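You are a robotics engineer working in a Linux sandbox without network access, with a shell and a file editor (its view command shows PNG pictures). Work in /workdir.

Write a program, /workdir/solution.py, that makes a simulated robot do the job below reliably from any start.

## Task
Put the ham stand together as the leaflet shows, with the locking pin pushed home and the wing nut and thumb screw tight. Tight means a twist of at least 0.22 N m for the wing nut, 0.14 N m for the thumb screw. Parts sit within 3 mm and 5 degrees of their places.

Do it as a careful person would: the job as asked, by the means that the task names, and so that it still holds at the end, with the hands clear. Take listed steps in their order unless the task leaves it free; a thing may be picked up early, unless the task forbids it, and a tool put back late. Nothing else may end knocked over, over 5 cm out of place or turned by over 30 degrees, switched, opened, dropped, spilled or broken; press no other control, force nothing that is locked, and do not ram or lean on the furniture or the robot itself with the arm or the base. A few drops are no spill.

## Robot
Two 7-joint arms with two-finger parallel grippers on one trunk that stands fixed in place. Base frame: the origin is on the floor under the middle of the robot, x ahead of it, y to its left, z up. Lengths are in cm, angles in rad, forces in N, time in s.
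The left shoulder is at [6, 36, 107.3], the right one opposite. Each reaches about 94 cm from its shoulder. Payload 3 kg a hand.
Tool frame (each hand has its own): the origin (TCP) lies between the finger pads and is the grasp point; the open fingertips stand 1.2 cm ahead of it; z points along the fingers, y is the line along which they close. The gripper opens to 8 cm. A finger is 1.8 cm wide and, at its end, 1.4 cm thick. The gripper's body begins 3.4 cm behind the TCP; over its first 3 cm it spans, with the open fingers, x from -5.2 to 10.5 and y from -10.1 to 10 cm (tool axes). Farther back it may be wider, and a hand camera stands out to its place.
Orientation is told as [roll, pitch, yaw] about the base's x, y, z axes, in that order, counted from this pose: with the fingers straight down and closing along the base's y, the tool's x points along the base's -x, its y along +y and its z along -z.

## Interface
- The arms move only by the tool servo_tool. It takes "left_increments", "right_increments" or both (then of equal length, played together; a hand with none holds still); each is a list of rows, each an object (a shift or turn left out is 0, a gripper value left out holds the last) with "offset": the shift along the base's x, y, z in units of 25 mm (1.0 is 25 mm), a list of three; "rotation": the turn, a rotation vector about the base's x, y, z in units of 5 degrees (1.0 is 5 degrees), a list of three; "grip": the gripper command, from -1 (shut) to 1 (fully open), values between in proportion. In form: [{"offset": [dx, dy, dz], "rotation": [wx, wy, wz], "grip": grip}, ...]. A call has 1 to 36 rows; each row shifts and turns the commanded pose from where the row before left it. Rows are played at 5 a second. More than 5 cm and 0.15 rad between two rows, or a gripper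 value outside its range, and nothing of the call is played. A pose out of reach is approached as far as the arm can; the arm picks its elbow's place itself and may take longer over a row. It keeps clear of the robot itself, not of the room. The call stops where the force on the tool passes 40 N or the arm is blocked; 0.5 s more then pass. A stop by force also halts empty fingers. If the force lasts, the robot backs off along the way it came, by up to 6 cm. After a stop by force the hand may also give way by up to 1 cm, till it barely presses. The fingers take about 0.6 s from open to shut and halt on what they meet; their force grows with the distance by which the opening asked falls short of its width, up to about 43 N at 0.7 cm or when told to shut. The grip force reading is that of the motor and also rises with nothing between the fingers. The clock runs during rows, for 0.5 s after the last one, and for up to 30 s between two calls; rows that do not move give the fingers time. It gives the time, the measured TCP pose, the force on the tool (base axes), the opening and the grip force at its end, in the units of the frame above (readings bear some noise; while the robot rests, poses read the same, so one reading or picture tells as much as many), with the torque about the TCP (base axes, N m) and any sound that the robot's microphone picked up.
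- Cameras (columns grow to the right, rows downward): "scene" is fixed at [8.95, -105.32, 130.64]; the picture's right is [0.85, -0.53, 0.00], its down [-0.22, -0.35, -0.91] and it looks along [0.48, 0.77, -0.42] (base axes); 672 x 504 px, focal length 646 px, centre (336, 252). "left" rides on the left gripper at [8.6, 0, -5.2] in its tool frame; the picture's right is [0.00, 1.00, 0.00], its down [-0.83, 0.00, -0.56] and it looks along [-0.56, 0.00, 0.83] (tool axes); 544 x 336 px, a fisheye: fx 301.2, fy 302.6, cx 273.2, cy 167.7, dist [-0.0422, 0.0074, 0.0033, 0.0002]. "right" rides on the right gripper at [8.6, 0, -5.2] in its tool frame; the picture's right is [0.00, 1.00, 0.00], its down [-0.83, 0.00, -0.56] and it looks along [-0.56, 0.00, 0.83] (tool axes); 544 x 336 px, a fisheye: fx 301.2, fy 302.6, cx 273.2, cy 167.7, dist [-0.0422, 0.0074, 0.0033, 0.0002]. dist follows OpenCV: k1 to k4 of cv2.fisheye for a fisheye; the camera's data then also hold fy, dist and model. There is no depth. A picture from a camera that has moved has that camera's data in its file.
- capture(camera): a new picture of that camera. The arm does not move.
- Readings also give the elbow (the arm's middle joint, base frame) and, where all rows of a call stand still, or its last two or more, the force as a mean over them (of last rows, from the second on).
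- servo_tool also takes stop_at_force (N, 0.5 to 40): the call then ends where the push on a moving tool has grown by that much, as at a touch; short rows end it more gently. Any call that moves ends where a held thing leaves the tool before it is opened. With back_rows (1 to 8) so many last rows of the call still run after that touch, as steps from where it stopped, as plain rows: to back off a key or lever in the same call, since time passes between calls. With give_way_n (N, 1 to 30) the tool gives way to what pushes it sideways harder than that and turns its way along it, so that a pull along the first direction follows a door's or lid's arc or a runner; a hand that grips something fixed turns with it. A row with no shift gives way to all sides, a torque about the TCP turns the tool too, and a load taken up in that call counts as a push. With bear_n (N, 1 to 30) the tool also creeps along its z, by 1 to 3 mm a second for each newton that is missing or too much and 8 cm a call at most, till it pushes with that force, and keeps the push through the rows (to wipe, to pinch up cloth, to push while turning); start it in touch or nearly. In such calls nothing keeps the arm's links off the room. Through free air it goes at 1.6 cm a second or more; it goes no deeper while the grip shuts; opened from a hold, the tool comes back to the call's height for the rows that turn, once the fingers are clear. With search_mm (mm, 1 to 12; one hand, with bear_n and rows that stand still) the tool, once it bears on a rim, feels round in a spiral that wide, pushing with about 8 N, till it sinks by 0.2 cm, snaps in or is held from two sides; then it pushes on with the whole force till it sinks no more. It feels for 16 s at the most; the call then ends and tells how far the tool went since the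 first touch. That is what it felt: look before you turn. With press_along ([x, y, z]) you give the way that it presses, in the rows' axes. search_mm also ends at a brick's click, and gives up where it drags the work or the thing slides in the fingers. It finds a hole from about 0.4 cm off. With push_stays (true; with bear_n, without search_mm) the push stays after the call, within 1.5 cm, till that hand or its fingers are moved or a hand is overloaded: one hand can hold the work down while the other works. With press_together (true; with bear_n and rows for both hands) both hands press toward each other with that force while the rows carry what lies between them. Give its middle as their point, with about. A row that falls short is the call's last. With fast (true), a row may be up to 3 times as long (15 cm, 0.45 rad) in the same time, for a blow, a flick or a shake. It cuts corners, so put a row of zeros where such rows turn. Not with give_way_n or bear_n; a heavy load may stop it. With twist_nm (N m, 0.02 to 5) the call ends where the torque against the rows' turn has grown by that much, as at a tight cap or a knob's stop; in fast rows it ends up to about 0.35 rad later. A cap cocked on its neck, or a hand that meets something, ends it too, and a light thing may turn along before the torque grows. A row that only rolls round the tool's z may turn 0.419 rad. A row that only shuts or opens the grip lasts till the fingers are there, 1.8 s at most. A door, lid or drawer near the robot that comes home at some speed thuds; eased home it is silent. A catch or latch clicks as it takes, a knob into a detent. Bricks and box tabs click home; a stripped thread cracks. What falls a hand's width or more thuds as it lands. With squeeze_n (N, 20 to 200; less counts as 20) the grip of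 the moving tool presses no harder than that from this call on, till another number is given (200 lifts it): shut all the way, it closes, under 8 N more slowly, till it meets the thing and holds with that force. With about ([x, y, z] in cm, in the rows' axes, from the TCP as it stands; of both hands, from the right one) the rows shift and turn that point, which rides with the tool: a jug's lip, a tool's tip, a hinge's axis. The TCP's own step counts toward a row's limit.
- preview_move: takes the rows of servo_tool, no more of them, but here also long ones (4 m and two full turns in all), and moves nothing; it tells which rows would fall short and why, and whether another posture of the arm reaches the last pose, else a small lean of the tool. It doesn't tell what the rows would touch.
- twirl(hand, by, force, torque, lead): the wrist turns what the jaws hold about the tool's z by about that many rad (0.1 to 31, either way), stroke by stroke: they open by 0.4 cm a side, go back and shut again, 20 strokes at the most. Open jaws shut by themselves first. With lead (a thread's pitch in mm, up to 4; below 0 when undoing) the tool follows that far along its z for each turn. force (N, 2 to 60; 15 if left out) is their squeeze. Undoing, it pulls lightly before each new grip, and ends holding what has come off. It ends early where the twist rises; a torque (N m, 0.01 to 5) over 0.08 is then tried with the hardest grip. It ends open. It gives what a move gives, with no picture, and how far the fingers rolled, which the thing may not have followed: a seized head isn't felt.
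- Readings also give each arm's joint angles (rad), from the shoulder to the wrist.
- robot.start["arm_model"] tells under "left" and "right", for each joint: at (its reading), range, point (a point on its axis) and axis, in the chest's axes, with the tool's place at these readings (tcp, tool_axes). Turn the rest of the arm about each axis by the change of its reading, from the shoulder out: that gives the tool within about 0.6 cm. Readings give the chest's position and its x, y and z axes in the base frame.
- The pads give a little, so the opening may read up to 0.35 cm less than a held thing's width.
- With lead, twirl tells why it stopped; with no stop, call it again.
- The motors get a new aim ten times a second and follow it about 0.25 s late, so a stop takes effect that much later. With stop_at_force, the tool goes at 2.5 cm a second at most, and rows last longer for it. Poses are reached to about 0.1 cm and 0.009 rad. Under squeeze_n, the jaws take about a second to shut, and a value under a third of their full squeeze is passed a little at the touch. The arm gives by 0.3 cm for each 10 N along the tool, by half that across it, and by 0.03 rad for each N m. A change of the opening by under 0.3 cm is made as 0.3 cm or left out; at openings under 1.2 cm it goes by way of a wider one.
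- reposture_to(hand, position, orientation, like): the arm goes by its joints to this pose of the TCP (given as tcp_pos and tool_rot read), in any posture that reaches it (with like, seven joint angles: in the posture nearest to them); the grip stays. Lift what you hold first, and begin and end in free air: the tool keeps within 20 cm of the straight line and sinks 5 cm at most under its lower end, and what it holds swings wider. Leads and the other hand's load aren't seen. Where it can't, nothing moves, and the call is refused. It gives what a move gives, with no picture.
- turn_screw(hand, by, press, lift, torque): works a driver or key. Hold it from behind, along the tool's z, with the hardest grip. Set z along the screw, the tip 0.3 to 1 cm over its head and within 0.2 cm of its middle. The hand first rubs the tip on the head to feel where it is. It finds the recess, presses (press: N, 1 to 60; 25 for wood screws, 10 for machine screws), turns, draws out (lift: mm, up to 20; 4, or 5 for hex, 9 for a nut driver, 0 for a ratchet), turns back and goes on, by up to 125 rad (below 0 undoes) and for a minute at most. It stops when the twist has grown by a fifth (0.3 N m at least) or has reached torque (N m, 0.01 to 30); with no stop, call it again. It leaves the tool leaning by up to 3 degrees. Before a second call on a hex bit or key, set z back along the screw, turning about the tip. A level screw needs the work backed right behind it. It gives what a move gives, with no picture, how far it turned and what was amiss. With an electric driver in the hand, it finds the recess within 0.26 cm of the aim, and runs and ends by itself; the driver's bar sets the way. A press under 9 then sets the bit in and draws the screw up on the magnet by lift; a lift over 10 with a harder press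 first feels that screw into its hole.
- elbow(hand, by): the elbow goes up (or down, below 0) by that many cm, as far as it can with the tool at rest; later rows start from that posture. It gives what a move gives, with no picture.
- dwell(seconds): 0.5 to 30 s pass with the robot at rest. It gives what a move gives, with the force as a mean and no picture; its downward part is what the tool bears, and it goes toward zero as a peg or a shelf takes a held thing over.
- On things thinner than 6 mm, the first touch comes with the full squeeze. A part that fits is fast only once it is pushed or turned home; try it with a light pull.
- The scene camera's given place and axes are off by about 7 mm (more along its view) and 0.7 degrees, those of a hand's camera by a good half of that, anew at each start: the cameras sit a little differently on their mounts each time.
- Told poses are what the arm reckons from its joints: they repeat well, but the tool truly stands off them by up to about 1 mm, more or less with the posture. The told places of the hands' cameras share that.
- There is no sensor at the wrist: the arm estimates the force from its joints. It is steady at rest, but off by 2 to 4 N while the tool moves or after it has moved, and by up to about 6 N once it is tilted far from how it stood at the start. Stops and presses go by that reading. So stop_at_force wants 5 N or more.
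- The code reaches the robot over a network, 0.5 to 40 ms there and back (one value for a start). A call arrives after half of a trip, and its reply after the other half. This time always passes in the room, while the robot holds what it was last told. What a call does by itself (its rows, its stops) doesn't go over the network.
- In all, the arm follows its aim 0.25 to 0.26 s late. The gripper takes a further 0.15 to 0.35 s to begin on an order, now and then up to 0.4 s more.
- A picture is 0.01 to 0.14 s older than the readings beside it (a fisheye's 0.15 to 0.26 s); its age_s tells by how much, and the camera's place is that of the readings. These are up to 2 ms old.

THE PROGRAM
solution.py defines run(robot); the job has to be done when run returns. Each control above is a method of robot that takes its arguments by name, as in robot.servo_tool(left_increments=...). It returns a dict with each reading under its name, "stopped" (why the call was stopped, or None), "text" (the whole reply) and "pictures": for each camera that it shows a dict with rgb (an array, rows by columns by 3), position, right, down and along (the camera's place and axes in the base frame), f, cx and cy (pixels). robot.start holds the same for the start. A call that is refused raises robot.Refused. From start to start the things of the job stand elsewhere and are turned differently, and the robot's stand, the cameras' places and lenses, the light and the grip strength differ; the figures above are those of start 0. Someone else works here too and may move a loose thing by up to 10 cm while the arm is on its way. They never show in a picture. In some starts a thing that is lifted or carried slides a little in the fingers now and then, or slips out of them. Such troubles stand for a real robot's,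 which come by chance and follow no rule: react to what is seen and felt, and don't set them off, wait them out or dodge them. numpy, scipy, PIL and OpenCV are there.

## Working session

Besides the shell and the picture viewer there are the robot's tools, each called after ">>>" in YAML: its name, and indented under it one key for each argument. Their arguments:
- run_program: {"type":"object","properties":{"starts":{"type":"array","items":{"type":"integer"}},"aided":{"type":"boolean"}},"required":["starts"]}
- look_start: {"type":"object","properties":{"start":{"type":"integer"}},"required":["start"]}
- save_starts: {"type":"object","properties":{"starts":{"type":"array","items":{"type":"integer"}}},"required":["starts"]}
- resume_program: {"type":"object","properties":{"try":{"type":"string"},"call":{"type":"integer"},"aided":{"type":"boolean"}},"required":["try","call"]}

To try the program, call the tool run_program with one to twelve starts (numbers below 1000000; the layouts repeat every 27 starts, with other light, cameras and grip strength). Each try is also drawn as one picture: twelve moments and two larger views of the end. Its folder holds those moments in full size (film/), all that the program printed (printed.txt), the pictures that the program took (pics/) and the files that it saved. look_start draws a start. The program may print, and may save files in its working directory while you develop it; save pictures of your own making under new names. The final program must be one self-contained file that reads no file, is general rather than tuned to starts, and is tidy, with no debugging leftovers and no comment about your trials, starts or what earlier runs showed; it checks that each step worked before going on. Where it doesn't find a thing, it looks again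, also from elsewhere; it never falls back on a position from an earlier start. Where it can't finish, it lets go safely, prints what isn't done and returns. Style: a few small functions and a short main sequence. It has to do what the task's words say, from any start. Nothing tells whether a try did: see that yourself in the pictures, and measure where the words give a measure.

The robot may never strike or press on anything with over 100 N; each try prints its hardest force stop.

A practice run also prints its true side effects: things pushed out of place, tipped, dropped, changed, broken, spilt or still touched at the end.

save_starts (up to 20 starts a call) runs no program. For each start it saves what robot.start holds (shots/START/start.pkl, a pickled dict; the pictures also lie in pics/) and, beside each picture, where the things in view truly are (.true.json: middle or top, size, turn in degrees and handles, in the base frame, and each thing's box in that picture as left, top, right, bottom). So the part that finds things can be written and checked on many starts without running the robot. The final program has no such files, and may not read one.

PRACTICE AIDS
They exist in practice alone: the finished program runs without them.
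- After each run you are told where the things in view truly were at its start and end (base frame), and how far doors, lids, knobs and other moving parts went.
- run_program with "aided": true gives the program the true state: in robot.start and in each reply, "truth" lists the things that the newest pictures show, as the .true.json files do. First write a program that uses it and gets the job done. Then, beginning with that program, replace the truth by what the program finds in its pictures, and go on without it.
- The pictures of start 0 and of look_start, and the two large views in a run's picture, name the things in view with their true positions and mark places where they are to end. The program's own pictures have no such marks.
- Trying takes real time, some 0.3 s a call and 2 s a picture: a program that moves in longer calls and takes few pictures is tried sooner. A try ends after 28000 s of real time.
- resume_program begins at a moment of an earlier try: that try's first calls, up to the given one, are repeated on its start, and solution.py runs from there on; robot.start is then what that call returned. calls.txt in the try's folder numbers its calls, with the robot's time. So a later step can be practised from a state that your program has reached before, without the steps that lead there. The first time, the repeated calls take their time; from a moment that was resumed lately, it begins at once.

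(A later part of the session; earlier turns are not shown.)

```bash
cd /workdir; cat > tab.py <<'E'
import json,pickle,numpy as np,glob
for s in range(40):
    T={}
    for c in ['scene','left','right']:
        try: d=json.load(open(f'shots/{s}/pics/000_{c}.true.json'))
        except: continue
        for t in d['things']:
            T[(t['name'],tuple(t['centre']))]=t
    st=pickle.load(open(f'shots/{s}/start.pkl','rb'))
    b=[t for t in T.values() if t['name']=='ham stand parts board'][0]
    print('==',s,'board',b['centre'],b['yaw'],'L',st['left_tcp_pos'],'R',st['right_tcp_pos'],'chest',st['chest position'],'cam',st['pictures']['scene']['position'])
    out=[]
    for t in sorted(T.values(),key=lambda t:t['name']):
        if t is b: continue
        d=np.array(t['centre'])-np.array([b['centre'][0],b['centre'][1],b['foot_top_z'][0]])
        out.append('%s(%.1f,%.1f,%.1f|%d,%d)'%(t['name'].split()[-1][:6],*d,t['yaw'],t['tilt']))
    print('   ',' '.join(out))
E
python3 tab.py
python3 -c "
from PIL import Image
im=Image.open('shots/0/pics/000_scene.png').crop((370,140,672,504)).resize((1208,1456),Image.LANCZOS); im.save('/tmp/a.png')"
```

```text
== 0 board [66.5, 27.0, 81.7] -90.0 L [47.26, 26.42, 107.89] R [40.67, -5.45, 110.11] chest [0.0, 0.0, 107.31] cam [   8.95 -105.32  130.64]
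    washer(-8.0,-10.8,2.4|-90,0) pot(-2.5,31.0,10.0|-40,0) block(9.9,-4.5,3.6|-90,0) block(9.9,-12.5,3.6|-90,0) dish(-7.8,10.5,2.4|-90,0) base(-2.6,-40.6,3.5|-86,0) collar(0.5,4.5,5.3|-90,0) pin(-5.9,-5.0,3.2|-90,0) spike(3.0,-14.5,2.9|-90,0) screw(-3.5,-14.5,2.5|-90,0) arm(8.5,10.1,12.4|-90,0) nut(5.2,-6.8,2.1|88,118)
== 1 board [66.5, 7.0, 81.7] -90.0 L [52.27, 8.66, 113.67] R [49.33, -36.5, 113.82] chest [0.0, 0.0, 107.3] cam [  0.72 -90.96 171.16]
    washer(-8.0,-10.8,2.4|-90,0) pot(-2.5,31.0,10.0|-40,0) block(9.9,-4.5,3.6|-90,0) block(9.9,-12.5,3.6|-90,0) dish(-9.1,3.4,2.4|94,0) base(3.3,-40.8,3.5|-92,0) collar(0.5,4.5,5.3|-90,0) pin(-5.9,-5.0,3.2|-90,0) spike(3.0,-14.5,2.9|-90,0) screw(-3.5,-14.5,2.5|-90,0) arm(8.5,10.1,12.4|-90,0) nut(3.2,12.9,2.1|5,118)
== 2 board [66.5, 22.0, 81.7] -90.0 L [52.85, 33.21, 115.62] R [67.2, -18.1, 112.41] chest [0.0, -0.01, 107.29] cam [ 111.96 -108.4   133.51]
    dough(19.3,-51.7,2.2|180,21) dough(26.5,-51.8,2.3|-180,24) washer(-8.0,-10.8,2.4|-90,0) pot(-2.5,31.0,10.0|-40,0) block(9.9,-4.5,3.6|-90,0) block(9.9,-12.5,3.6|-90,0) dish(-7.8,10.5,2.4|-90,0) base(0.7,-39.8,3.5|92,0) collar(0.5,4.5,5.3|-90,0) pin(-5.8,-5.0,3.2|-90,0) dish(23.5,-32.0,1.8|180,0) spike(3.0,-14.5,2.9|-90,0) screw(-3.5,-14.5,2.5|-90,0) arm(11.4,7.6,12.4|104,0) nut(-13.6,-11.0,1.1|-179,90)
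== 3 board [71.5, 12.0, 81.7] -90.0 L [66.25, 16.88, 110.31] R [48.85, -25.11, 107.55] chest [-0.01, -0.02, 107.31] cam [  23.79 -120.42  127.9 ]
    washer(-8.0,-10.8,2.4|-90,0) table(23.5,9.0,1.8|180,0) pot(-2.5,31.0,10.0|-40,0) block(9.9,-4.5,3.6|-90,0) block(9.9,-12.5,3.6|-90,0) dish(-7.8,10.5,2.4|-90,0) base(1.3,-39.6,3.5|-90,0) collar(0.5,4.5,5.3|-90,0) pin(-5.8,-5.0,3.2|-90,0) tomato(18.2,-9.0,2.4|-150,8) tomato(23.6,-1.8,2.5|-120,5) spike(3.0,-14.5,2.9|-90,0) screw(-3.5,-14.5,2.5|-90,0) arm(8.5,10.1,12.4|-90,0) nut(-13.4,-12.4,1.1|17,82)
== 4 board [66.5, 27.0, 81.7] -90.0 L [57.37, 39.63, 111.52] R [51.14, -11.84, 107.04] chest [0.01, -0.01, 107.3] cam [ -7.35 -80.48 150.27]
    dough(19.3,-51.7,2.2|180,21) washer(-8.0,-10.8,2.4|-90,0) pot(-2.5,31.0,10.0|-40,0) block(9.9,-4.5,3.6|-90,0) block(9.9,-12.5,3.6|-90,0) dish(-7.8,10.5,2.4|-90,0) base(-6.5,-39.5,3.5|91,0) collar(0.5,4.5,5.3|-90,0) pin(-5.8,-5.0,3.2|-90,0) spike(3.0,-14.5,2.9|-90,0) screw(-3.5,-14.5,2.5|-90,0) arm(8.5,10.1,12.4|-90,0) tablet(13.5,32.0,0.3|-155,0) tablet(13.5,35.0,0.3|-175,0) nut(-11.5,-10.2,2.1|94,118)
== 5 board [71.5, 17.0, 81.7] -90.0 L [56.87, 25.47, 114.29] R [62.72, -20.96, 108.79] chest [0.01, -0.0, 107.29] cam [ -10.46 -123.42  177.72]
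    dough(19.3,-51.7,2.2|180,21) washer(-8.0,-10.8,2.4|-90,0) pot(-2.5,31.0,10.0|-40,0) block(9.9,-4.5,3.6|-90,0) block(9.9,-12.5,3.6|-90,0) dish(-11.6,7.1,2.4|103,0) base(-2.4,-42.3,3.5|-89,0) collar(0.5,4.5,5.3|-90,0) pin(-5.8,-5.0,3.2|-90,0) dish(23.5,-32.0,1.8|180,0) spike(3.0,-14.5,2.9|-90,0) screw(-3.5,-14.5,2.5|-90,0) arm(8.5,10.1,12.4|-90,0) nut(3.9,-7.2,2.1|-43,118)
== 6 board [71.5, 17.0, 81.7] -90.0 L [64.41, 24.82, 107.58] R [61.38, -19.18, 107.13] chest [0.0, -0.01, 107.31] cam [ -7.47  -0.48 151.54]
    washer(-8.0,-10.8,2.4|-90,0) table(23.7,8.9,1.8|179,0) pot(-2.5,31.0,10.0|-40,0) block(9.9,-4.5,3.6|-90,0) block(9.9,-12.5,3.6|-90,0) dish(-12.0,12.1,2.4|-86,0) base(0.3,-40.0,3.5|-94,0) collar(2.1,4.8,5.3|178,0) pin(-5.8,-5.0,3.2|-90,0) tomato(18.2,-9.0,2.4|-150,8) tomato(23.6,-1.8,2.5|-120,5) spike(3.0,-14.5,2.9|-90,0) screw(-3.5,-14.5,2.5|-90,0) arm(25.3,11.9,5.2|82,90) nut(1.7,-6.0,2.1|95,118)
== 7 board [71.5, 7.0, 81.7] -90.0 L [63.32, 23.15, 109.99] R [46.31, -22.69, 113.26] chest [-0.01, 0.0, 107.31] cam [ 123.68 -104.87  157.17]
    washer(-8.0,-10.8,2.4|-90,0) pot(-2.5,31.0,10.0|-40,0) block(9.9,-4.5,3.6|-90,0) block(9.9,-12.5,3.6|-90,0) dish(-7.8,10.5,2.4|-90,0) base(-1.1,-41.4,3.5|-98,0) collar(0.5,4.5,5.3|-90,0) pin(-5.9,-5.0,3.2|-90,0) bread(20.9,26.2,1.5|-146,16) spike(3.0,-14.5,2.9|-90,0) screw(-3.5,-14.5,2.5|-90,0) arm(8.5,10.1,12.4|-90,0) tablet(13.5,32.0,0.3|-155,0) tablet(13.5,35.0,0.3|-175,0) nut(9.3,3.1,2.1|172,118)
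== 8 board [66.5, 22.0, 81.7] -90.0 L [60.83, 31.65, 115.88] R [51.61, -18.28, 115.4] chest [0.0, 0.0, 107.3] cam [  14.71 -112.74  115.6 ]
    washer(-8.0,-10.8,2.4|-90,0) pot(-2.5,31.0,10.0|-40,0) block(9.9,-4.5,3.6|-90,0) block(9.9,-12.5,3.6|-90,0) dish(-7.8,10.5,2.4|-90,0) base(5.3,-41.3,3.5|-91,0) collar(0.5,4.5,5.3|-90,0) pin(-5.8,-5.0,3.2|-90,0) spike(3.0,-14.5,2.9|-90,0) screw(-10.9,-28.9,1.1|174,69) arm(10.0,5.7,12.4|44,0) nut(4.6,-2.5,2.1|176,118)
== 9 board [71.5, 12.0, 81.7] -90.0 L [49.93, 19.03, 108.5] R [50.45, -22.13, 110.73] chest [0.01, 0.0, 107.29] cam [  -0.5  -129.92  177.72]
    washer(-8.0,-10.8,2.4|-90,0) pot(-2.5,31.0,10.0|-40,0) block(9.9,-4.5,3.6|-90,0) block(9.9,-12.5,3.6|-90,0) dish(-12.0,10.5,2.4|99,0) base(-1.0,-39.8,3.5|-94,0) collar(0.0,12.8,5.3|-149,0) pin(-5.8,-5.0,3.2|-90,0) spike(3.0,-14.5,2.9|-90,0) screw(-3.5,-14.5,2.5|-90,0) arm(8.5,10.1,12.4|-90,0) nut(-8.5,0.5,2.5|0,0)
== 10 board [71.5, 27.0, 81.7] -90.0 L [45.17, 28.2, 109.95] R [55.94, -18.4, 112.65] chest [-0.0, 0.01, 107.27] cam [116.44 -85.53 162.13]
    washer(-8.0,-10.8,2.4|-90,0) pot(-2.5,31.0,10.0|-40,0) block(9.9,-4.5,3.6|-90,0) block(9.9,-12.5,3.6|-90,0) dish(-7.8,10.5,2.4|-90,0) base(1.3,-42.0,3.5|-91,0) collar(0.5,4.5,5.3|-90,0) pin(-5.8,-5.0,3.2|-90,0) spike(3.0,-14.5,2.9|-90,0) screw(-13.5,-19.1,1.5|-147,94) arm(8.5,10.1,12.4|-90,0) nut(-8.5,0.5,2.5|0,0)
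== 11 board [71.5, 17.0, 81.7] -90.0 L [51.33, 21.09, 114.31] R [48.34, -17.24, 107.9] chest [0.02, 0.01, 107.31] cam [  17.63 -108.85  151.68]
    washer(-8.0,-10.8,2.4|-90,0) pot(-2.5,31.0,10.0|-40,0) block(9.9,-4.5,3.6|-90,0) block(9.9,-12.5,3.6|-90,0) dish(-7.8,10.5,2.4|-90,0) base(-1.6,-41.1,3.5|-97,0) collar(0.5,4.5,5.3|-90,0) pin(-5.8,-5.0,3.2|-90,0) spike(3.0,-14.5,2.9|-90,0) screw(-3.5,-14.5,2.5|-90,0) arm(8.5,10.1,12.4|-90,0) nut(5.0,-9.3,2.1|-140,118)
== 12 board [76.5, 22.0, 81.7] -90.0 L [48.92, 21.33, 109.34] R [58.26, -25.4, 112.53] chest [0.0, -0.01, 107.28] cam [ -7.38  -0.56 151.73]
    washer(-8.0,-10.8,2.4|-90,0) block(9.9,-4.5,3.6|-90,0) block(9.9,-12.5,3.6|-90,0) dish(-7.8,10.5,2.4|-90,0) base(-1.8,-42.3,3.5|-89,0) collar(0.9,10.2,5.3|-95,0) pin(-5.8,-5.0,3.2|-90,0) spike(3.0,-14.5,2.9|-90,0) screw(-3.5,-14.5,2.5|-90,0) arm(8.5,10.1,12.4|-90,0) nut(3.5,-9.0,2.1|70,118)
== 13 board [66.5, 27.0, 81.7] -90.0 L [56.82, 36.27, 109.57] R [63.45, -11.75, 107.95] chest [0.01, -0.0, 107.29] cam [116.47 -79.77 170.51]
    dough(19.3,-51.7,2.2|180,21) dough(26.5,-51.8,2.3|-180,24) washer(-8.0,-10.8,2.4|-90,0) pot(-2.5,31.0,10.0|-40,0) block(9.9,-4.5,3.6|-90,0) block(9.9,-12.5,3.6|-90,0) dish(-7.8,10.5,2.4|-90,0) base(-1.2,-40.1,3.5|-96,0) collar(0.5,4.5,5.3|-90,0) pin(-5.8,-5.0,3.2|-90,0) dish(23.5,-32.0,1.8|180,0) spike(3.0,-14.5,2.9|-90,0) screw(-3.5,-14.5,2.5|-90,0) arm(9.8,7.7,12.4|79,0) nut(-1.7,-9.8,2.1|-175,118)
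== 14 board [71.5, 12.0, 81.7] -90.0 L [55.92, 18.68, 113.66] R [54.74, -21.73, 107.25] chest [-0.01, -0.01, 107.3] cam [  7.36 -97.59 166.59]
    washer(-8.0,-10.8,2.4|-90,0) pot(-2.5,31.0,10.0|-40,0) block(9.9,-4.5,3.6|-90,0) block(9.9,-12.5,3.6|-90,0) dish(-10.5,8.3,2.4|7,0) base(-6.1,-41.8,3.5|-82,0) collar(0.5,4.5,5.3|-90,0) pin(-5.8,-5.0,3.2|-90,0) spike(3.0,-14.5,2.9|-90,0) screw(-13.3,-16.3,1.6|-159,96) arm(8.5,10.1,12.4|-90,0) nut(-13.8,-7.6,1.1|-101,147)
== 15 board [71.5, 12.0, 81.7] -90.0 L [55.52, 24.85, 106.95] R [53.9, -32.34, 111.02] chest [0.01, 0.02, 107.32] cam [  12.3  -119.76  135.55]
    washer(-8.0,-10.8,2.4|-90,0) pot(-2.5,31.0,10.0|-40,0) block(9.9,-4.5,3.6|-90,0) block(9.9,-12.5,3.6|-90,0) dish(-7.8,10.5,2.4|-90,0) base(-0.2,-40.9,3.5|-86,0) collar(0.5,4.5,5.3|-90,0) pin(-5.9,-5.0,3.2|-90,0) spike(3.0,-14.5,2.9|-90,0) screw(-3.5,-14.5,2.5|-90,0) arm(8.5,10.1,12.4|-90,0) tablet(13.5,32.0,0.3|-155,0) nut(-6.4,-0.1,2.1|-117,118)
== 16 board [71.5, 17.0, 81.7] -90.0 L [45.61, 24.39, 113.53] R [62.91, -27.67, 115.55] chest [-0.02, 0.01, 107.31] cam [ 16.51 -80.77 175.82]
    dough(19.3,-51.7,2.2|180,21) washer(-8.0,-10.8,2.4|-90,0) pot(-2.5,31.0,10.0|-40,0) block(9.9,-4.5,3.6|-90,0) block(9.9,-12.5,3.6|-90,0) dish(-7.8,10.5,2.4|-90,0) base(0.8,-39.9,3.5|-90,0) collar(0.5,4.5,5.3|-90,0) pin(-5.9,-5.0,3.2|-90,0) spike(3.0,-14.5,2.9|-90,0) screw(-3.5,-14.5,2.5|-90,0) arm(8.5,10.1,12.4|-90,0) nut(-6.1,1.5,2.1|-113,118)
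== 17 board [71.5, 27.0, 81.7] -90.0 L [55.64, 39.62, 111.18] R [57.28, -11.9, 109.48] chest [0.0, -0.01, 107.3] cam [ -21.57 -124.68  127.66]
    dough(19.3,-51.7,2.2|180,21) washer(-8.0,-10.8,2.4|-90,0) pot(-2.5,31.0,10.0|-40,0) block(9.9,-4.5,3.6|-90,0) block(9.9,-12.5,3.6|-90,0) dish(-7.8,10.5,2.4|-90,0) base(-2.5,-41.0,3.5|-92,0) collar(0.5,4.5,5.3|-90,0) pin(-5.8,-5.0,3.2|-90,0) spike(-13.4,-15.7,2.3|122,0) screw(-3.5,-14.5,2.5|-90,0) arm(8.5,10.1,12.4|-90,0) nut(4.1,-11.6,2.1|172,118)
== 18 board [66.5, 12.0, 81.7] -90.0 L [64.52, 16.85, 115.18] R [47.75, -25.95, 114.33] chest [-0.0, 0.0, 107.29] cam [  3.19 -92.66 164.51]
    washer(-8.0,-10.8,2.4|-90,0) table(23.5,9.0,1.8|180,0) pot(-2.5,31.0,10.0|-40,0) block(9.9,-4.5,3.6|-90,0) block(9.9,-12.5,3.6|-90,0) dish(-7.8,10.5,2.4|-90,0) base(-3.6,-40.7,3.5|-97,0) collar(0.5,4.5,5.3|-90,0) pin(-5.9,-5.0,3.2|-90,0) tomato(18.2,-9.0,2.4|-150,8) tomato(23.6,-1.8,2.5|-120,5) spike(3.0,-14.5,2.9|-90,0) screw(-3.5,-14.5,2.5|-90,0) arm(8.5,10.1,12.4|-90,0) nut(-13.6,0.1,1.1|176,88)
== 19 board [76.5, 22.0, 81.7] -90.0 L [52.68, 21.11, 112.25] R [55.73, -16.24, 107.28] chest [-0.02, 0.01, 107.3] cam [  1.56  56.94 131.04]
    washer(-8.0,-10.8,2.4|-90,0) block(9.9,-4.5,3.6|-90,0) block(9.9,-12.5,3.6|-90,0) dish(-7.8,10.5,2.4|-90,0) base(0.1,-40.6,3.5|-92,0) collar(0.5,4.5,5.3|-90,0) pin(-5.8,-5.0,3.2|-90,0) spike(3.0,-14.5,2.9|-90,0) screw(-3.5,-14.5,2.5|-90,0) arm(8.5,10.1,12.4|-90,0) nut(3.4,-9.2,2.1|-14,118)
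== 20 board [66.5, 7.0, 81.7] -90.0 L [67.59, 16.81, 115.1] R [44.48, -31.58, 111.97] chest [0.01, 0.0, 107.31] cam [ 109.54 -115.47  151.91]
    washer(-8.0,-10.8,2.4|-90,0) table(23.5,9.0,1.8|180,0) pot(-2.5,31.0,10.0|-40,0) block(9.9,-4.5,3.6|-90,0) block(9.9,-12.5,3.6|-90,0) dish(-11.8,5.4,2.4|103,0) base(-2.9,-40.5,3.5|-81,0) collar(0.9,9.4,5.3|-82,0) pin(-5.8,-5.0,3.2|-90,0) tomato(23.6,-1.8,2.5|-120,5) tomato(18.2,-9.0,2.4|-150,8) spike(3.0,-14.5,2.9|-90,0) screw(-3.5,-14.5,2.5|-90,0) arm(8.5,10.1,12.4|-90,0) nut(4.5,-4.6,2.1|158,118)
== 21 board [71.5, 27.0, 81.7] -90.0 L [54.12, 31.35, 108.69] R [55.42, -13.75, 110.77] chest [-0.02, 0.02, 107.3] cam [ 118.83 -107.43  128.65]
    washer(-8.0,-10.7,2.4|-90,0) pot(-2.5,31.0,10.0|-40,0) block(9.9,-4.5,3.6|-90,0) block(9.9,-12.5,3.6|-90,0) dish(-7.8,10.5,2.4|-90,0) base(-0.5,-40.1,3.5|-91,0) collar(0.5,4.6,5.3|-90,0) pin(-5.8,-5.0,3.2|-90,0) spike(3.0,-14.5,2.9|-90,0) screw(-3.5,-14.5,2.5|-90,0) arm(5.2,13.2,12.4|-14,0) nut(15.0,5.8,0.8|85,97)
== 22 board [66.5, 27.0, 81.7] -90.0 L [48.83, 29.74, 110.15] R [40.49, -6.58, 107.21] chest [-0.01, -0.01, 107.3] cam [ 111.37 -110.01  115.35]
    washer(-8.0,-10.8,2.4|-90,0) pot(-2.5,31.0,10.0|-40,0) block(9.9,-4.5,3.6|-90,0) block(9.9,-12.5,3.6|-90,0) dish(-10.6,4.7,2.4|178,0) base(2.1,-40.3,3.5|104,0) collar(0.5,4.5,5.3|-90,0) pin(-5.9,-5.0,3.2|-90,0) spike(3.0,-14.5,2.9|-90,0) screw(-3.5,-14.5,2.5|-90,0) arm(8.5,10.1,12.4|-90,0) nut(9.6,2.0,2.1|171,118)
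== 23 board [76.5, 22.0, 81.7] -90.0 L [55.8, 33.37, 108.13] R [58.62, -13.74, 113.03] chest [-0.01, -0.0, 107.32] cam [  -4.87 -113.84  176.2 ]
    washer(-8.0,-10.8,2.4|-90,0) pot(-2.5,31.0,10.0|-40,0) block(9.9,-4.5,3.6|-90,0) block(9.9,-12.5,3.6|-90,0) dish(-7.8,10.5,2.4|-90,0) base(-3.0,-40.5,3.5|-94,0) collar(0.5,4.5,5.3|-90,0) pin(-5.8,-5.0,3.2|-90,0) spike(3.0,-14.5,2.9|-90,0) screw(-3.5,-14.5,2.5|-90,0) arm(8.5,10.1,12.4|-90,0) nut(-8.5,0.5,2.5|0,0)
== 24 board [66.5, 17.0, 81.7] -90.0 L [58.69, 29.4, 105.61] R [62.62, -27.47, 108.18] chest [-0.0, 0.01, 107.27] cam [117.77 -84.12 171.58]
    dough(19.3,-51.7,2.2|180,21) washer(-8.0,-10.8,2.4|-90,0) table(23.5,9.0,1.8|180,0) pot(-2.5,31.0,10.0|-40,0) block(9.9,-4.5,3.6|-90,0) block(9.9,-12.5,3.6|-90,0) dish(-7.8,10.5,2.4|-90,0) base(-4.8,-41.6,3.5|-96,0) collar(1.6,4.3,5.3|-87,0) pin(-5.8,-5.0,3.2|-90,0) spike(-13.5,-17.5,2.3|-52,0) screw(-3.5,-14.5,2.5|-90,0) arm(9.0,6.4,12.4|93,0) tablet(13.5,32.0,0.3|-155,0) nut(-8.5,0.5,2.5|0,0)
== 25 board [66.5, 12.0, 81.7] -90.0 L [49.05, 21.49, 105.61] R [56.27, -32.34, 106.68] chest [0.0, 0.0, 107.29] cam [-10.03 -86.15 163.12]
    dough(19.3,-51.7,2.2|180,21) dough(26.5,-51.7,2.3|-180,24) washer(-8.0,-10.8,2.4|-90,0) pot(-2.5,31.0,10.0|-40,0) block(9.9,-4.5,3.6|-90,0) block(9.9,-12.5,3.6|-90,0) dish(-10.6,9.6,2.4|-81,0) base(5.5,-40.9,3.5|90,0) collar(0.5,4.5,5.3|-90,0) pin(-5.9,-5.0,3.2|-90,0) dish(23.5,-32.0,1.8|180,0) spike(3.0,-14.5,2.9|-90,0) screw(-3.5,-14.5,2.5|-90,0) arm(8.5,10.1,12.4|-90,0) nut(-10.8,-2.0,2.1|1,118)
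== 26 board [71.5, 7.0, 81.7] -90.0 L [52.37, 19.54, 114.16] R [52.49, -27.58, 114.76] chest [0.01, 0.01, 107.29] cam [  15.82 -127.54  114.99]
    washer(-8.0,-10.8,2.4|-90,0) pot(-2.5,31.0,10.0|-40,0) block(9.9,-4.5,3.6|-90,0) block(9.9,-12.5,3.6|-90,0) dish(-7.8,10.5,2.4|-90,0) base(2.8,-41.4,3.5|-83,0) collar(0.5,4.5,5.3|-90,0) pin(-5.9,-5.0,3.2|-90,0) spike(3.0,-14.5,2.9|-90,0) screw(-13.0,-14.9,1.7|170,99) arm(8.5,10.1,12.4|-90,0) nut(-9.6,-0.2,2.1|-131,118)
== 27 board [66.5, 27.0, 81.7] -90.0 L [59.27, 32.71, 106.0] R [52.89, -7.57, 113.82] chest [0.01, -0.0, 107.3] cam [ 10.55 -86.12 164.22]
    washer(-8.0,-10.8,2.4|-90,0) table(23.5,9.0,1.8|180,0) pot(-2.5,31.0,10.0|-40,0) block(9.9,-4.5,3.6|-90,0) block(9.9,-12.5,3.6|-90,0) dish(-7.8,10.5,2.4|-90,0) base(-2.6,-40.6,3.5|-86,0) collar(0.5,4.5,5.3|-90,0) pin(-5.9,-5.0,3.2|-90,0) tomato(18.2,-9.0,2.4|-150,8) tomato(23.6,-1.8,2.5|-120,5) spike(3.0,-14.5,2.9|-90,0) screw(-3.5,-14.5,2.5|-90,0) arm(8.5,10.1,12.4|-90,0) nut(5.2,-6.8,2.1|88,118)
== 28 board [66.5, 7.0, 81.7] -90.0 L [55.22, 19.1, 112.71] R [52.88, -33.52, 108.72] chest [0.01, 0.02, 107.31] cam [   7.56 -111.51  155.53]
    dough(19.3,-51.7,2.2|180,21) washer(-8.0,-10.8,2.4|-90,0) pot(-2.5,31.0,10.0|-40,0) block(9.9,-4.5,3.6|-90,0) block(9.9,-12.5,3.6|-90,0) dish(-9.1,3.4,2.4|94,0) base(3.3,-40.8,3.5|-92,0) collar(0.5,4.5,5.3|-90,0) pin(-5.8,-5.0,3.2|-90,0) spike(3.0,-14.5,2.9|-90,0) screw(-3.5,-14.5,2.5|-90,0) arm(8.5,10.1,12.4|-90,0) nut(3.2,12.9,2.1|5,118)
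== 29 board [66.5, 22.0, 81.7] -90.0 L [45.67, 27.91, 114.22] R [64.23, -14.63, 106.97] chest [-0.01, 0.0, 107.3] cam [118.74 -65.19 177.68]
    dough(19.3,-51.7,2.2|180,21) dough(26.5,-51.8,2.3|-180,24) washer(-8.0,-10.8,2.4|-90,0) pot(-2.5,31.0,10.0|-40,0) block(9.9,-4.5,3.6|-90,0) block(9.9,-12.5,3.6|-90,0) dish(-7.8,10.5,2.4|-90,0) base(0.7,-39.8,3.5|92,0) collar(0.5,4.5,5.3|-90,0) pin(-5.8,-5.0,3.2|-90,0) dish(23.5,-32.0,1.8|180,0) spike(3.0,-14.5,2.9|-90,0) screw(-3.5,-14.5,2.5|-90,0) arm(11.4,7.6,12.4|104,0) nut(-13.6,-11.0,1.1|-179,90)
== 30 board [71.5, 12.0, 81.7] -90.0 L [59.97, 26.05, 109.07] R [49.26, -23.67, 112.3] chest [0.01, 0.01, 107.3] cam [  15.17 -103.07  153.99]
    washer(-8.0,-10.8,2.4|-90,0) pot(-2.5,31.0,10.0|-40,0) block(9.9,-4.5,3.6|-90,0) block(9.9,-12.5,3.6|-90,0) dish(-7.8,10.5,2.4|-90,0) base(1.3,-39.6,3.5|-90,0) collar(0.5,4.5,5.3|-90,0) pin(-5.8,-5.0,3.2|-90,0) bread(21.0,26.2,1.5|-146,16) spike(3.0,-14.5,2.9|-90,0) screw(-3.5,-14.5,2.5|-90,0) arm(8.5,10.1,12.4|-90,0) tablet(13.5,32.0,0.3|-155,0) tablet(13.5,35.0,0.3|-175,0) nut(-13.4,-12.4,1.1|17,82)
== 31 board [66.5, 27.0, 81.7] -90.0 L [50.7, 35.93, 109.06] R [56.43, -17.17, 114.39] chest [-0.01, -0.01, 107.31] cam [ -8.85 107.55 119.81]
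    dough(19.3,-51.7,2.2|180,21) washer(-8.0,-10.8,2.4|-90,0) pot(-2.5,31.0,10.0|-40,0) block(9.9,-4.5,3.6|-90,0) block(9.9,-12.5,3.6|-90,0) dish(-7.8,10.5,2.4|-90,0) base(-6.5,-39.5,3.5|91,0) collar(0.5,4.5,5.3|-90,0) pin(-5.8,-5.0,3.2|-90,0) spike(3.0,-14.5,2.9|-90,0) screw(-3.5,-14.5,2.5|-90,0) arm(8.5,10.1,12.4|-90,0) nut(-11.5,-10.2,2.1|94,118)
== 32 board [71.5, 17.0, 81.7] -90.0 L [52.11, 21.01, 110.53] R [46.86, -25.34, 105.78] chest [0.0, -0.01, 107.3] cam [   5.04 -151.65  141.51]
    washer(-8.0,-10.8,2.4|-90,0) pot(-2.5,31.0,10.0|-40,0) block(9.9,-4.5,3.6|-90,0) block(9.9,-12.5,3.6|-90,0) dish(-11.6,7.1,2.4|103,0) base(-2.4,-42.2,3.5|-89,0) collar(0.5,4.5,5.3|-90,0) pin(-5.9,-5.0,3.2|-90,0) spike(3.0,-14.5,2.9|-90,0) screw(-3.5,-14.5,2.5|-90,0) arm(8.5,10.1,12.4|-90,0) nut(3.9,-7.2,2.1|-43,118)
== 33 board [71.5, 17.0, 81.7] -90.0 L [60.63, 26.85, 105.92] R [49.75, -16.01, 114.81] chest [0.01, 0.01, 107.3] cam [132.09 106.83 138.36]
    washer(-8.0,-10.8,2.4|-90,0) table(23.7,8.9,1.8|179,0) pot(-2.5,31.0,10.0|-40,0) block(9.9,-4.5,3.6|-90,0) block(9.9,-12.5,3.6|-90,0) dish(-12.0,12.1,2.4|-86,0) base(0.3,-40.0,3.5|-94,0) collar(2.1,4.8,5.3|178,0) pin(-5.8,-5.0,3.2|-90,0) tomato(18.2,-9.0,2.4|-150,8) spike(3.0,-14.5,2.9|-90,0) screw(-3.5,-14.5,2.5|-90,0) arm(25.3,11.9,5.2|82,90) tablet(13.5,32.0,0.3|-155,0) nut(1.7,-6.0,2.1|95,118)
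== 34 board [71.5, 7.0, 81.7] -90.0 L [53.09, 18.85, 114.6] R [54.41, -36.68, 108.75] chest [0.01, 0.01, 107.3] cam [121.47 -81.25 180.22]
    washer(-8.0,-10.8,2.4|-90,0) pot(-2.5,31.0,10.0|-40,0) block(9.9,-4.5,3.6|-90,0) block(9.9,-12.5,3.6|-90,0) dish(-7.8,10.5,2.4|-90,0) base(-1.1,-41.4,3.5|-98,0) collar(0.5,4.5,5.3|-90,0) pin(-5.9,-5.0,3.2|-90,0) spike(3.0,-14.5,2.9|-90,0) screw(-3.5,-14.5,2.5|-90,0) arm(8.5,10.1,12.4|-90,0) nut(9.3,3.1,2.1|172,118)
== 35 board [66.5, 22.0, 81.7] -90.0 L [49.23, 30.82, 108.8] R [64.48, -26.51, 112.51] chest [0.02, 0.0, 107.3] cam [   1.09 -110.49  187.57]
    dough(19.3,-51.7,2.2|180,21) dough(26.5,-51.7,2.3|-180,24) washer(-8.0,-10.7,2.4|-90,0) pot(-2.5,31.0,10.0|-40,0) block(9.9,-4.5,3.6|-90,0) block(9.9,-12.5,3.6|-90,0) dish(-7.8,10.5,2.4|-90,0) base(5.3,-41.3,3.5|-91,0) collar(0.5,4.5,5.3|-90,0) glass(23.5,-65.0,3.3|180,0) pin(-5.9,-5.0,3.2|-90,0) spike(3.0,-14.5,2.9|-90,0) screw(-10.9,-28.9,1.1|174,69) arm(10.0,5.7,12.4|44,0) nut(4.6,-2.5,2.1|176,118)
== 36 board [71.5, 12.0, 81.7] -90.0 L [51.7, 20.34, 109.67] R [52.11, -27.56, 113.16] chest [-0.0, -0.01, 107.3] cam [ -6.98  93.49 128.93]
    washer(-8.0,-10.8,2.4|-90,0) pot(-2.5,31.0,10.0|-40,0) block(9.9,-4.5,3.6|-90,0) block(9.9,-12.5,3.6|-90,0) dish(-12.0,10.5,2.4|99,0) base(-1.0,-39.8,3.5|-94,0) collar(0.0,12.8,5.3|-149,0) pin(-5.8,-5.0,3.2|-90,0) spike(3.0,-14.5,2.9|-90,0) screw(-3.5,-14.5,2.5|-90,0) arm(8.5,10.1,12.4|-90,0) nut(-8.5,0.5,2.5|0,0)
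== 37 board [71.5, 27.0, 81.7] -90.0 L [49.2, 30.6, 114.31] R [59.92, -11.1, 111.7] chest [0.01, 0.0, 107.3] cam [132.37 -97.43 125.24]
    dough(19.3,-51.7,2.2|180,21) washer(-8.0,-10.8,2.4|-90,0) pot(-2.5,31.0,10.0|-40,0) block(9.9,-4.5,3.6|-90,0) block(9.9,-12.5,3.6|-90,0) dish(-7.8,10.5,2.4|-90,0) base(1.3,-42.0,3.5|-91,0) collar(0.5,4.5,5.3|-90,0) pin(-5.8,-5.0,3.2|-90,0) spike(3.0,-14.5,2.9|-90,0) screw(-13.5,-19.1,1.5|-147,94) arm(8.5,10.1,12.4|-90,0) nut(-8.5,0.5,2.5|0,0)
== 38 board [71.5, 17.0, 81.7] -90.0 L [49.01, 25.02, 115.56] R [52.43, -18.18, 113.65] chest [-0.02, 0.02, 107.33] cam [ -29.52 -109.48  170.35]
    washer(-8.0,-10.8,2.4|-90,0) pot(-2.5,31.0,10.0|-40,0) block(9.9,-4.5,3.6|-90,0) block(9.9,-12.5,3.6|-90,0) dish(-7.8,10.5,2.4|-90,0) base(-1.6,-41.1,3.5|-97,0) collar(0.5,4.5,5.3|-90,0) pin(-5.8,-5.0,3.2|-90,0) spike(3.0,-14.5,2.9|-90,0) screw(-3.5,-14.5,2.5|-90,0) arm(8.5,10.1,12.4|-90,0) nut(5.0,-9.3,2.1|-140,118)
== 39 board [76.5, 22.0, 81.7] -90.0 L [59.07, 37.53, 105.09] R [58.84, -19.19, 107.27] chest [0.0, 0.0, 107.29] cam [130.19  49.18 160.35]
    washer(-8.0,-10.8,2.4|-90,0) pot(-2.5,31.0,10.0|-40,0) block(9.9,-4.5,3.6|-90,0) block(9.9,-12.5,3.6|-90,0) dish(-7.8,10.5,2.4|-90,0) base(-1.8,-42.3,3.5|-89,0) collar(0.9,10.2,5.3|-95,0) pin(-5.8,-5.0,3.2|-90,0) spike(3.0,-14.5,2.9|-90,0) screw(-3.5,-14.5,2.5|-90,0) arm(8.5,10.1,12.4|-90,0) tablet(13.5,32.0,0.3|-155,0) tablet(13.5,35.0,0.3|-175,0) nut(3.5,-9.0,2.1|70,118)
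```

View /tmp/a.png

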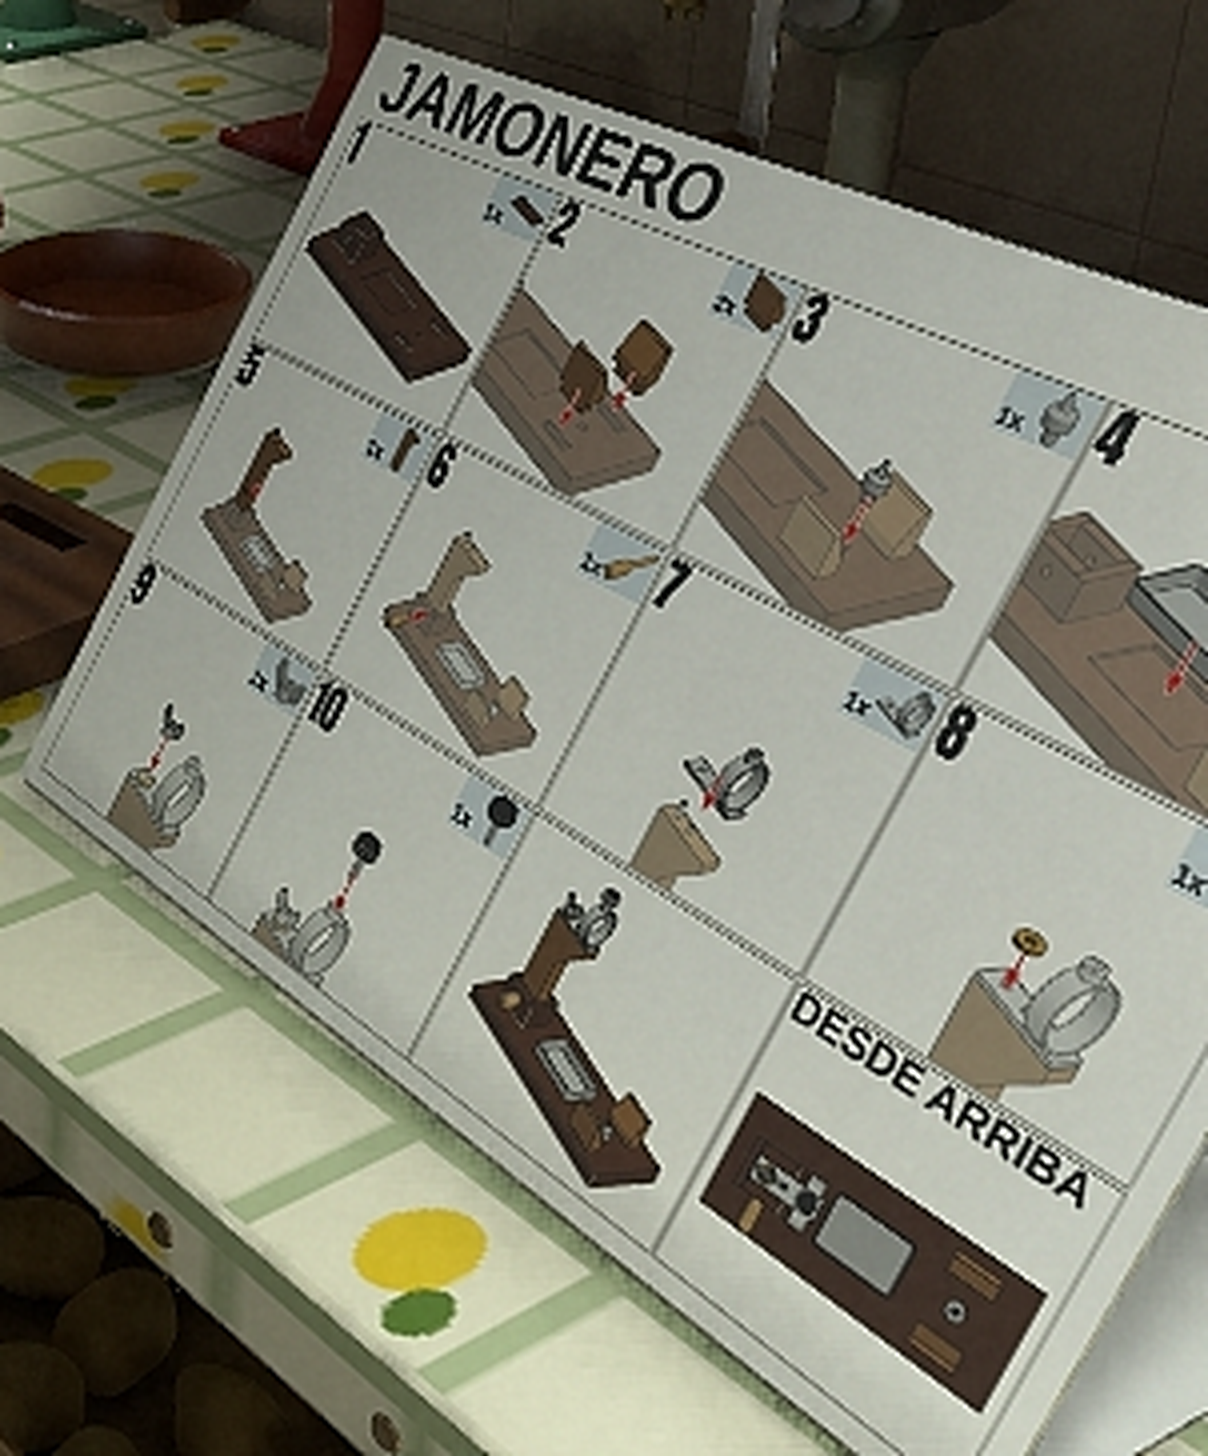

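```bash
cd /workdir; python3 -c "
from PIL import Image
ss=[0,2,6,8,9,14,17,21,24]
W=Image.new('RGB',(544*3,336*3))
for i,s in enumerate(ss):
    W.paste(Image.open(f'shots/{s}/pics/000_left.png'),(544*(i%3),336*(i//3)))
W.save('/tmp/a.png')"
```

```text
(no output)
```

View /tmp/a.png

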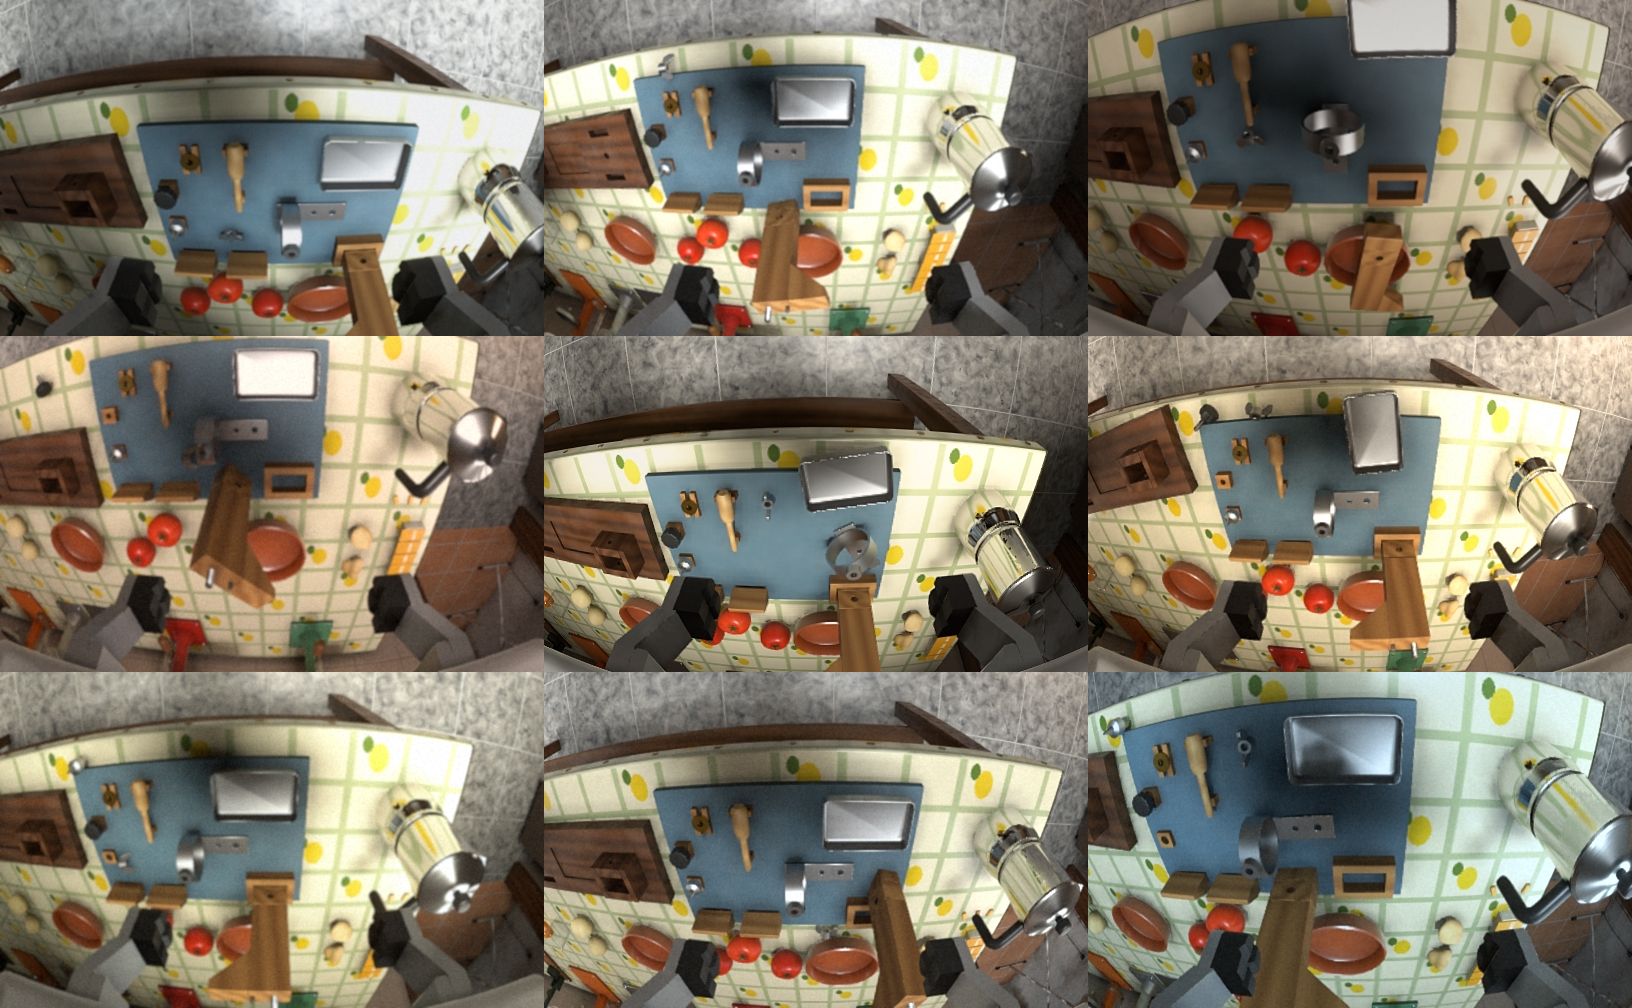

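```bash
cd /workdir; cat > solution.py <<'E'
import numpy as np, time, os, pickle
from scipy.spatial.transform import Rotation as Rot
R0=np.diag([-1.,1,-1])
def rot(ax,a): return Rot.from_rotvec(np.array(ax,float)*a).as_matrix()
def down(yaw=0,pitch=0,roll=0): return rot([0,0,1],np.radians(yaw))@rot([0,1,0],np.radians(pitch))@rot([1,0,0],np.radians(roll))@R0
class B:
    def __init__(s,robot): s.r=robot; s.s=dict(robot.start); s.n=0; s.log=[]
    def pose(s,h): return np.array(s.s[h+'_tcp_pos']), Rot.from_euler('xyz',s.s[h+'_tool_rot']).as_matrix()@R0
    def move(s,h,p,R,**kw):
        p0,Ra=s.pose(h); d=np.array(p)-p0; w=Rot.from_matrix(R@Ra.T).as_rotvec()
        n=int(max(1,np.ceil(np.linalg.norm(d)/3.5),np.ceil(np.linalg.norm(w)/.14)))
        rows=[dict(offset=list(d/n/2.5),rotation=list(np.degrees(w)/n/5))]*n
        t=time.time()
        r=s.r.servo_tool(**{h+'_increments':rows},**kw); s.s.update(r)
        print('move',h,n,'err',np.round(s.pose(h)[0]-p,2),r['stopped'],list(r.get('pictures',{})),round(time.time()-t,1))
        return r
    def cap(s,h):
        t=time.time()
        r=s.r.capture(camera=h); s.log.append((h,r)); print('cap',len(s.log),round(time.time()-t,1)); return r
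    def view(s,h,target,dist,R):
        along=R@np.array([-.563,0,.826]); c=np.array(target)-along*dist
        s.move(h,c-R@np.array([8.6,0,-5.2]),R); return s.cap(h)
def run(robot):
    b=B(robot); print(os.getcwd(), os.cpu_count(), [m for m in dir(robot) if m[0]!='_'])
    r=b.move('left',[55,26,110],down()); print(r['text']); print({k:v for k,v in r.items() if k not in('text','pictures')})
    r=b.cap('left'); print(r['text'], list(r))
    b.view('left',[66.5,27,82],36,down(0,34))
    for t in ([60,16,82],[68,14,82],[75,18,83],[70,22,82],[61,22,83],[66,30,85],[59,36,82]):
        b.view('left',t,16,down(0,34))
    for t in ([60,16,82],[68,14,82],[76,18,83],[71,21,82],[61,22,83],[66,30,85],[59,36,82]):
        b.view('left',t,15.5,down(0,0))
    b.move('left',[50,36,110],down())
    b.view('left',[75,37,101],14,down(0,-20))
    b.view('left',[75,37,92],22,down(0,-45))
    b.move('left',[50,36,110],down())
    b.view('right',[64,-13,83],34,down(0,34))
    for t in ([63,0,87],[64,-13,83],[65,-26,83]):
        b.view('right',t,16,down(0,34))
    for t in ([65,-26,83],[64,-13,83],[63,0,86]):
        b.view('right',t,16,down(0,0))
    b.move('right',[50,-20,110],down())
    b.move('right',[45,-45,115],down(0,-20))
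    b.cap('right')
    pickle.dump(b.log,open('log.pkl','wb'))
E
```

```text
(no output)
```

>>> run_program:
  starts: [0]
  aided: true

```text
start 0: the program ran to its end; ended at 46 s after 55 calls; force stops 0; side effects: none; picture: runs/004_start0/film.png
truly, at the start (base frame, cm): ham stand base middle [63.9, -13.6, 83.5], turned -86.0 degrees; upright arm middle [75.0, 37.1, 92.4], turned -90.0 degrees; locking pin middle [60.6, 22.0, 83.2], turned -90.0 degrees; cradle block middle [76.4, 22.5, 83.6], turned -90.0 degrees; cradle block middle [76.4, 14.5, 83.6], turned -90.0 degrees; steel spike middle [69.5, 12.5, 82.9], turned -90.0 degrees; drip dish middle [58.7, 37.5, 82.4], turned -90.0 degrees; hoof collar middle [67.0, 31.5, 85.3], turned -90.0 degrees; brass washer middle [58.5, 16.2, 82.4], turned -90.0 degrees; wing nut middle [71.7, 20.2, 82.1], turned 88.0 degrees; thumb screw middle [63.0, 12.5, 82.5], turned -90.0 degrees; ham stand parts board middle [66.5, 27.0, 81.7], turned -90.0 degrees; coffee pot middle [64.0, 58.0, 90.0], turned -40.0 degrees
truly, at the end (base frame, cm): ham stand base middle [63.9, -13.6, 83.5], turned -86.0 degrees; upright arm middle [76.0, 41.7, 92.4], turned -82.0 degrees; locking pin middle [63.8, 26.0, 83.2], turned -81.0 degrees; cradle block middle [79.2, 28.7, 83.6], turned -82.0 degrees; cradle block middle [79.5, 20.7, 83.6], turned -82.0 degrees; steel spike middle [73.9, 17.9, 82.9], turned -82.0 degrees; drip dish middle [59.6, 41.0, 82.4], turned -82.0 degrees; hoof collar middle [70.1, 38.6, 85.3], turned -79.0 degrees; brass washer middle [62.5, 20.1, 82.4], turned -81.0 degrees; wing nut middle [74.7, 25.6, 82.2], turned 99.0 degrees; thumb screw middle [67.5, 17.0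, 82.5], turned -83.0 degrees; coffee pot middle [64.0, 58.0, 90.0], turned -40.0 degrees; ham stand parts board middle [68.8, 31.7, 81.7], turned -82.0 degrees; leaflet middle [67.8, -60.2, 93.3], turned -93.0 degrees
'centre': [71.7, 20.2, 82.1], 'size': [4.0, 1.9, 2.3], 'yaw': 88.0, 'tilt': 118, 'foot_top_z': [80.7, 83.5]}, {'name': 'thumb screw', 'centre': [63.0, 12.5, 82.5], 'size': [3.0, 3.0, 4.2], 'yaw': -90.0, 'tilt': 0, 'foot_top_z': [80.4, 84.6]}, {'name': 'ham stand parts board', 'centre': [66.5, 27.0, 81.7], 'size': [35.0, 25.0, 3.4], 'yaw': -90.0, 'tilt': 0, 'foot_top_z': [80.0, 83.4]}, {'name': 'coffee pot', 'centre': [64.0, 58.0, 90.0], 'size': [15.4, 10.0, 20.0], 'yaw': -40.0, 'tilt': 0, 'foot_top_z': [80.0, 100.0], 'handles': [[69.3, 53.5, 92.0]]}, {'name': 'ripe tomato', 'centre': [84.7, 18.0, 82.4], 'size': [6.4, 6.4, 5.2], 'yaw': -150.0, 'tilt': 8, 'foot_top_z': [79.2, 85.6]}, {'name': 'ripe tomato', 'centre': [90.1, 25.2, 82.5], 'size': [6.4, 6.4, 5.2], 'yaw': -120.0, 'tilt': 5, 'foot_top_z': [79.6, 85.5]}]}
cap 1 0.8
taken ['stopped', 'text', 'taken', 'truth', 'pictures']
move left 5 err [-0.85 -0.04  0.18] None [] 1.6
cap 2 1.1
move left 7 err [ 0.02 -0.09 -0.07] None [] 1.6
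cap 3 0.9
move left 3 err [-1.47  0.41 -0.03] None [] 1.1
cap 4 0.8
move left 3 err [-8.44 -3.53 -0.99] None [] 0.6
cap 5 0.7
move left 3 err [-3.2  -6.61  0.02] None [] 0.7
cap 6 0.7
move left 3 err [-0.07 -0.02 -0.08] None [] 1.1
cap 7 0.7
move left 3 err [ 0.07 -0.05  0.11] None [] 2.9
cap 8 0.9
move left 3 err [-0.07  0.06 -0.1 ] None [] 3.1
cap 9 0.7
move left 6 err [0.1  0.01 0.01] None [] 3.3
cap 10 0.7
move left 3 err [-0.07 -0.04  0.03] None [] 2.1
cap 11 0.7
move left 3 err [0.05 0.05 0.03] None [] 1.0
cap 12 0.8
move left 2 err [ 0.03 -0.11 -0.06] None [] 1.3
cap 13 0.7
move left 3 err [-0.04  0.04 -0.06] None [] 0.9
cap 14 0.7
move left 3 err [ 0.11 -0.04  0.01] None [] 1.0
cap 15 0.7
move left 3 err [-0.06  0.    0.07] None [] 1.0
cap 16 0.8
move left 7 err [ 0.05  0.07 -0.06] None [] 2.0
move left 7 err [-0.03  0.05 -0.02] None [] 1.5
cap 17 0.8
move left 4 err [-0.1  -0.12  0.05] None [] 1.1
cap 18 0.9
move left 6 err [0.09 0.01 0.05] None [] 1.8
move right 9 err [-1.07  0.2   0.05] None [] 2.1
cap 19 0.7
move right 6 err [-0.23 -7.15  7.77] None [] 1.0
cap 20 0.8
move right 4 err [-0.04  0.    0.07] None [] 1.2
cap 21 0.6
move right 4 err [-0.05  0.07 -0.07] None [] 1.0
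cap 22 0.6
move right 5 err [ 0.08  0.02 -0.09] None [] 1.1
cap 23 0.6
move right 4 err [-0.04  0.01  0.07] None [] 1.0
cap 24 0.7
move right 4 err [ 0.05 -0.06 -0.04] None [] 1.0
cap 25 0.6
move right 9 err [-0.01  0.   -0.02] None [] 1.7
move right 8 err [0.14 0.08 0.05] None [] 2.4
cap 26 0.9
```

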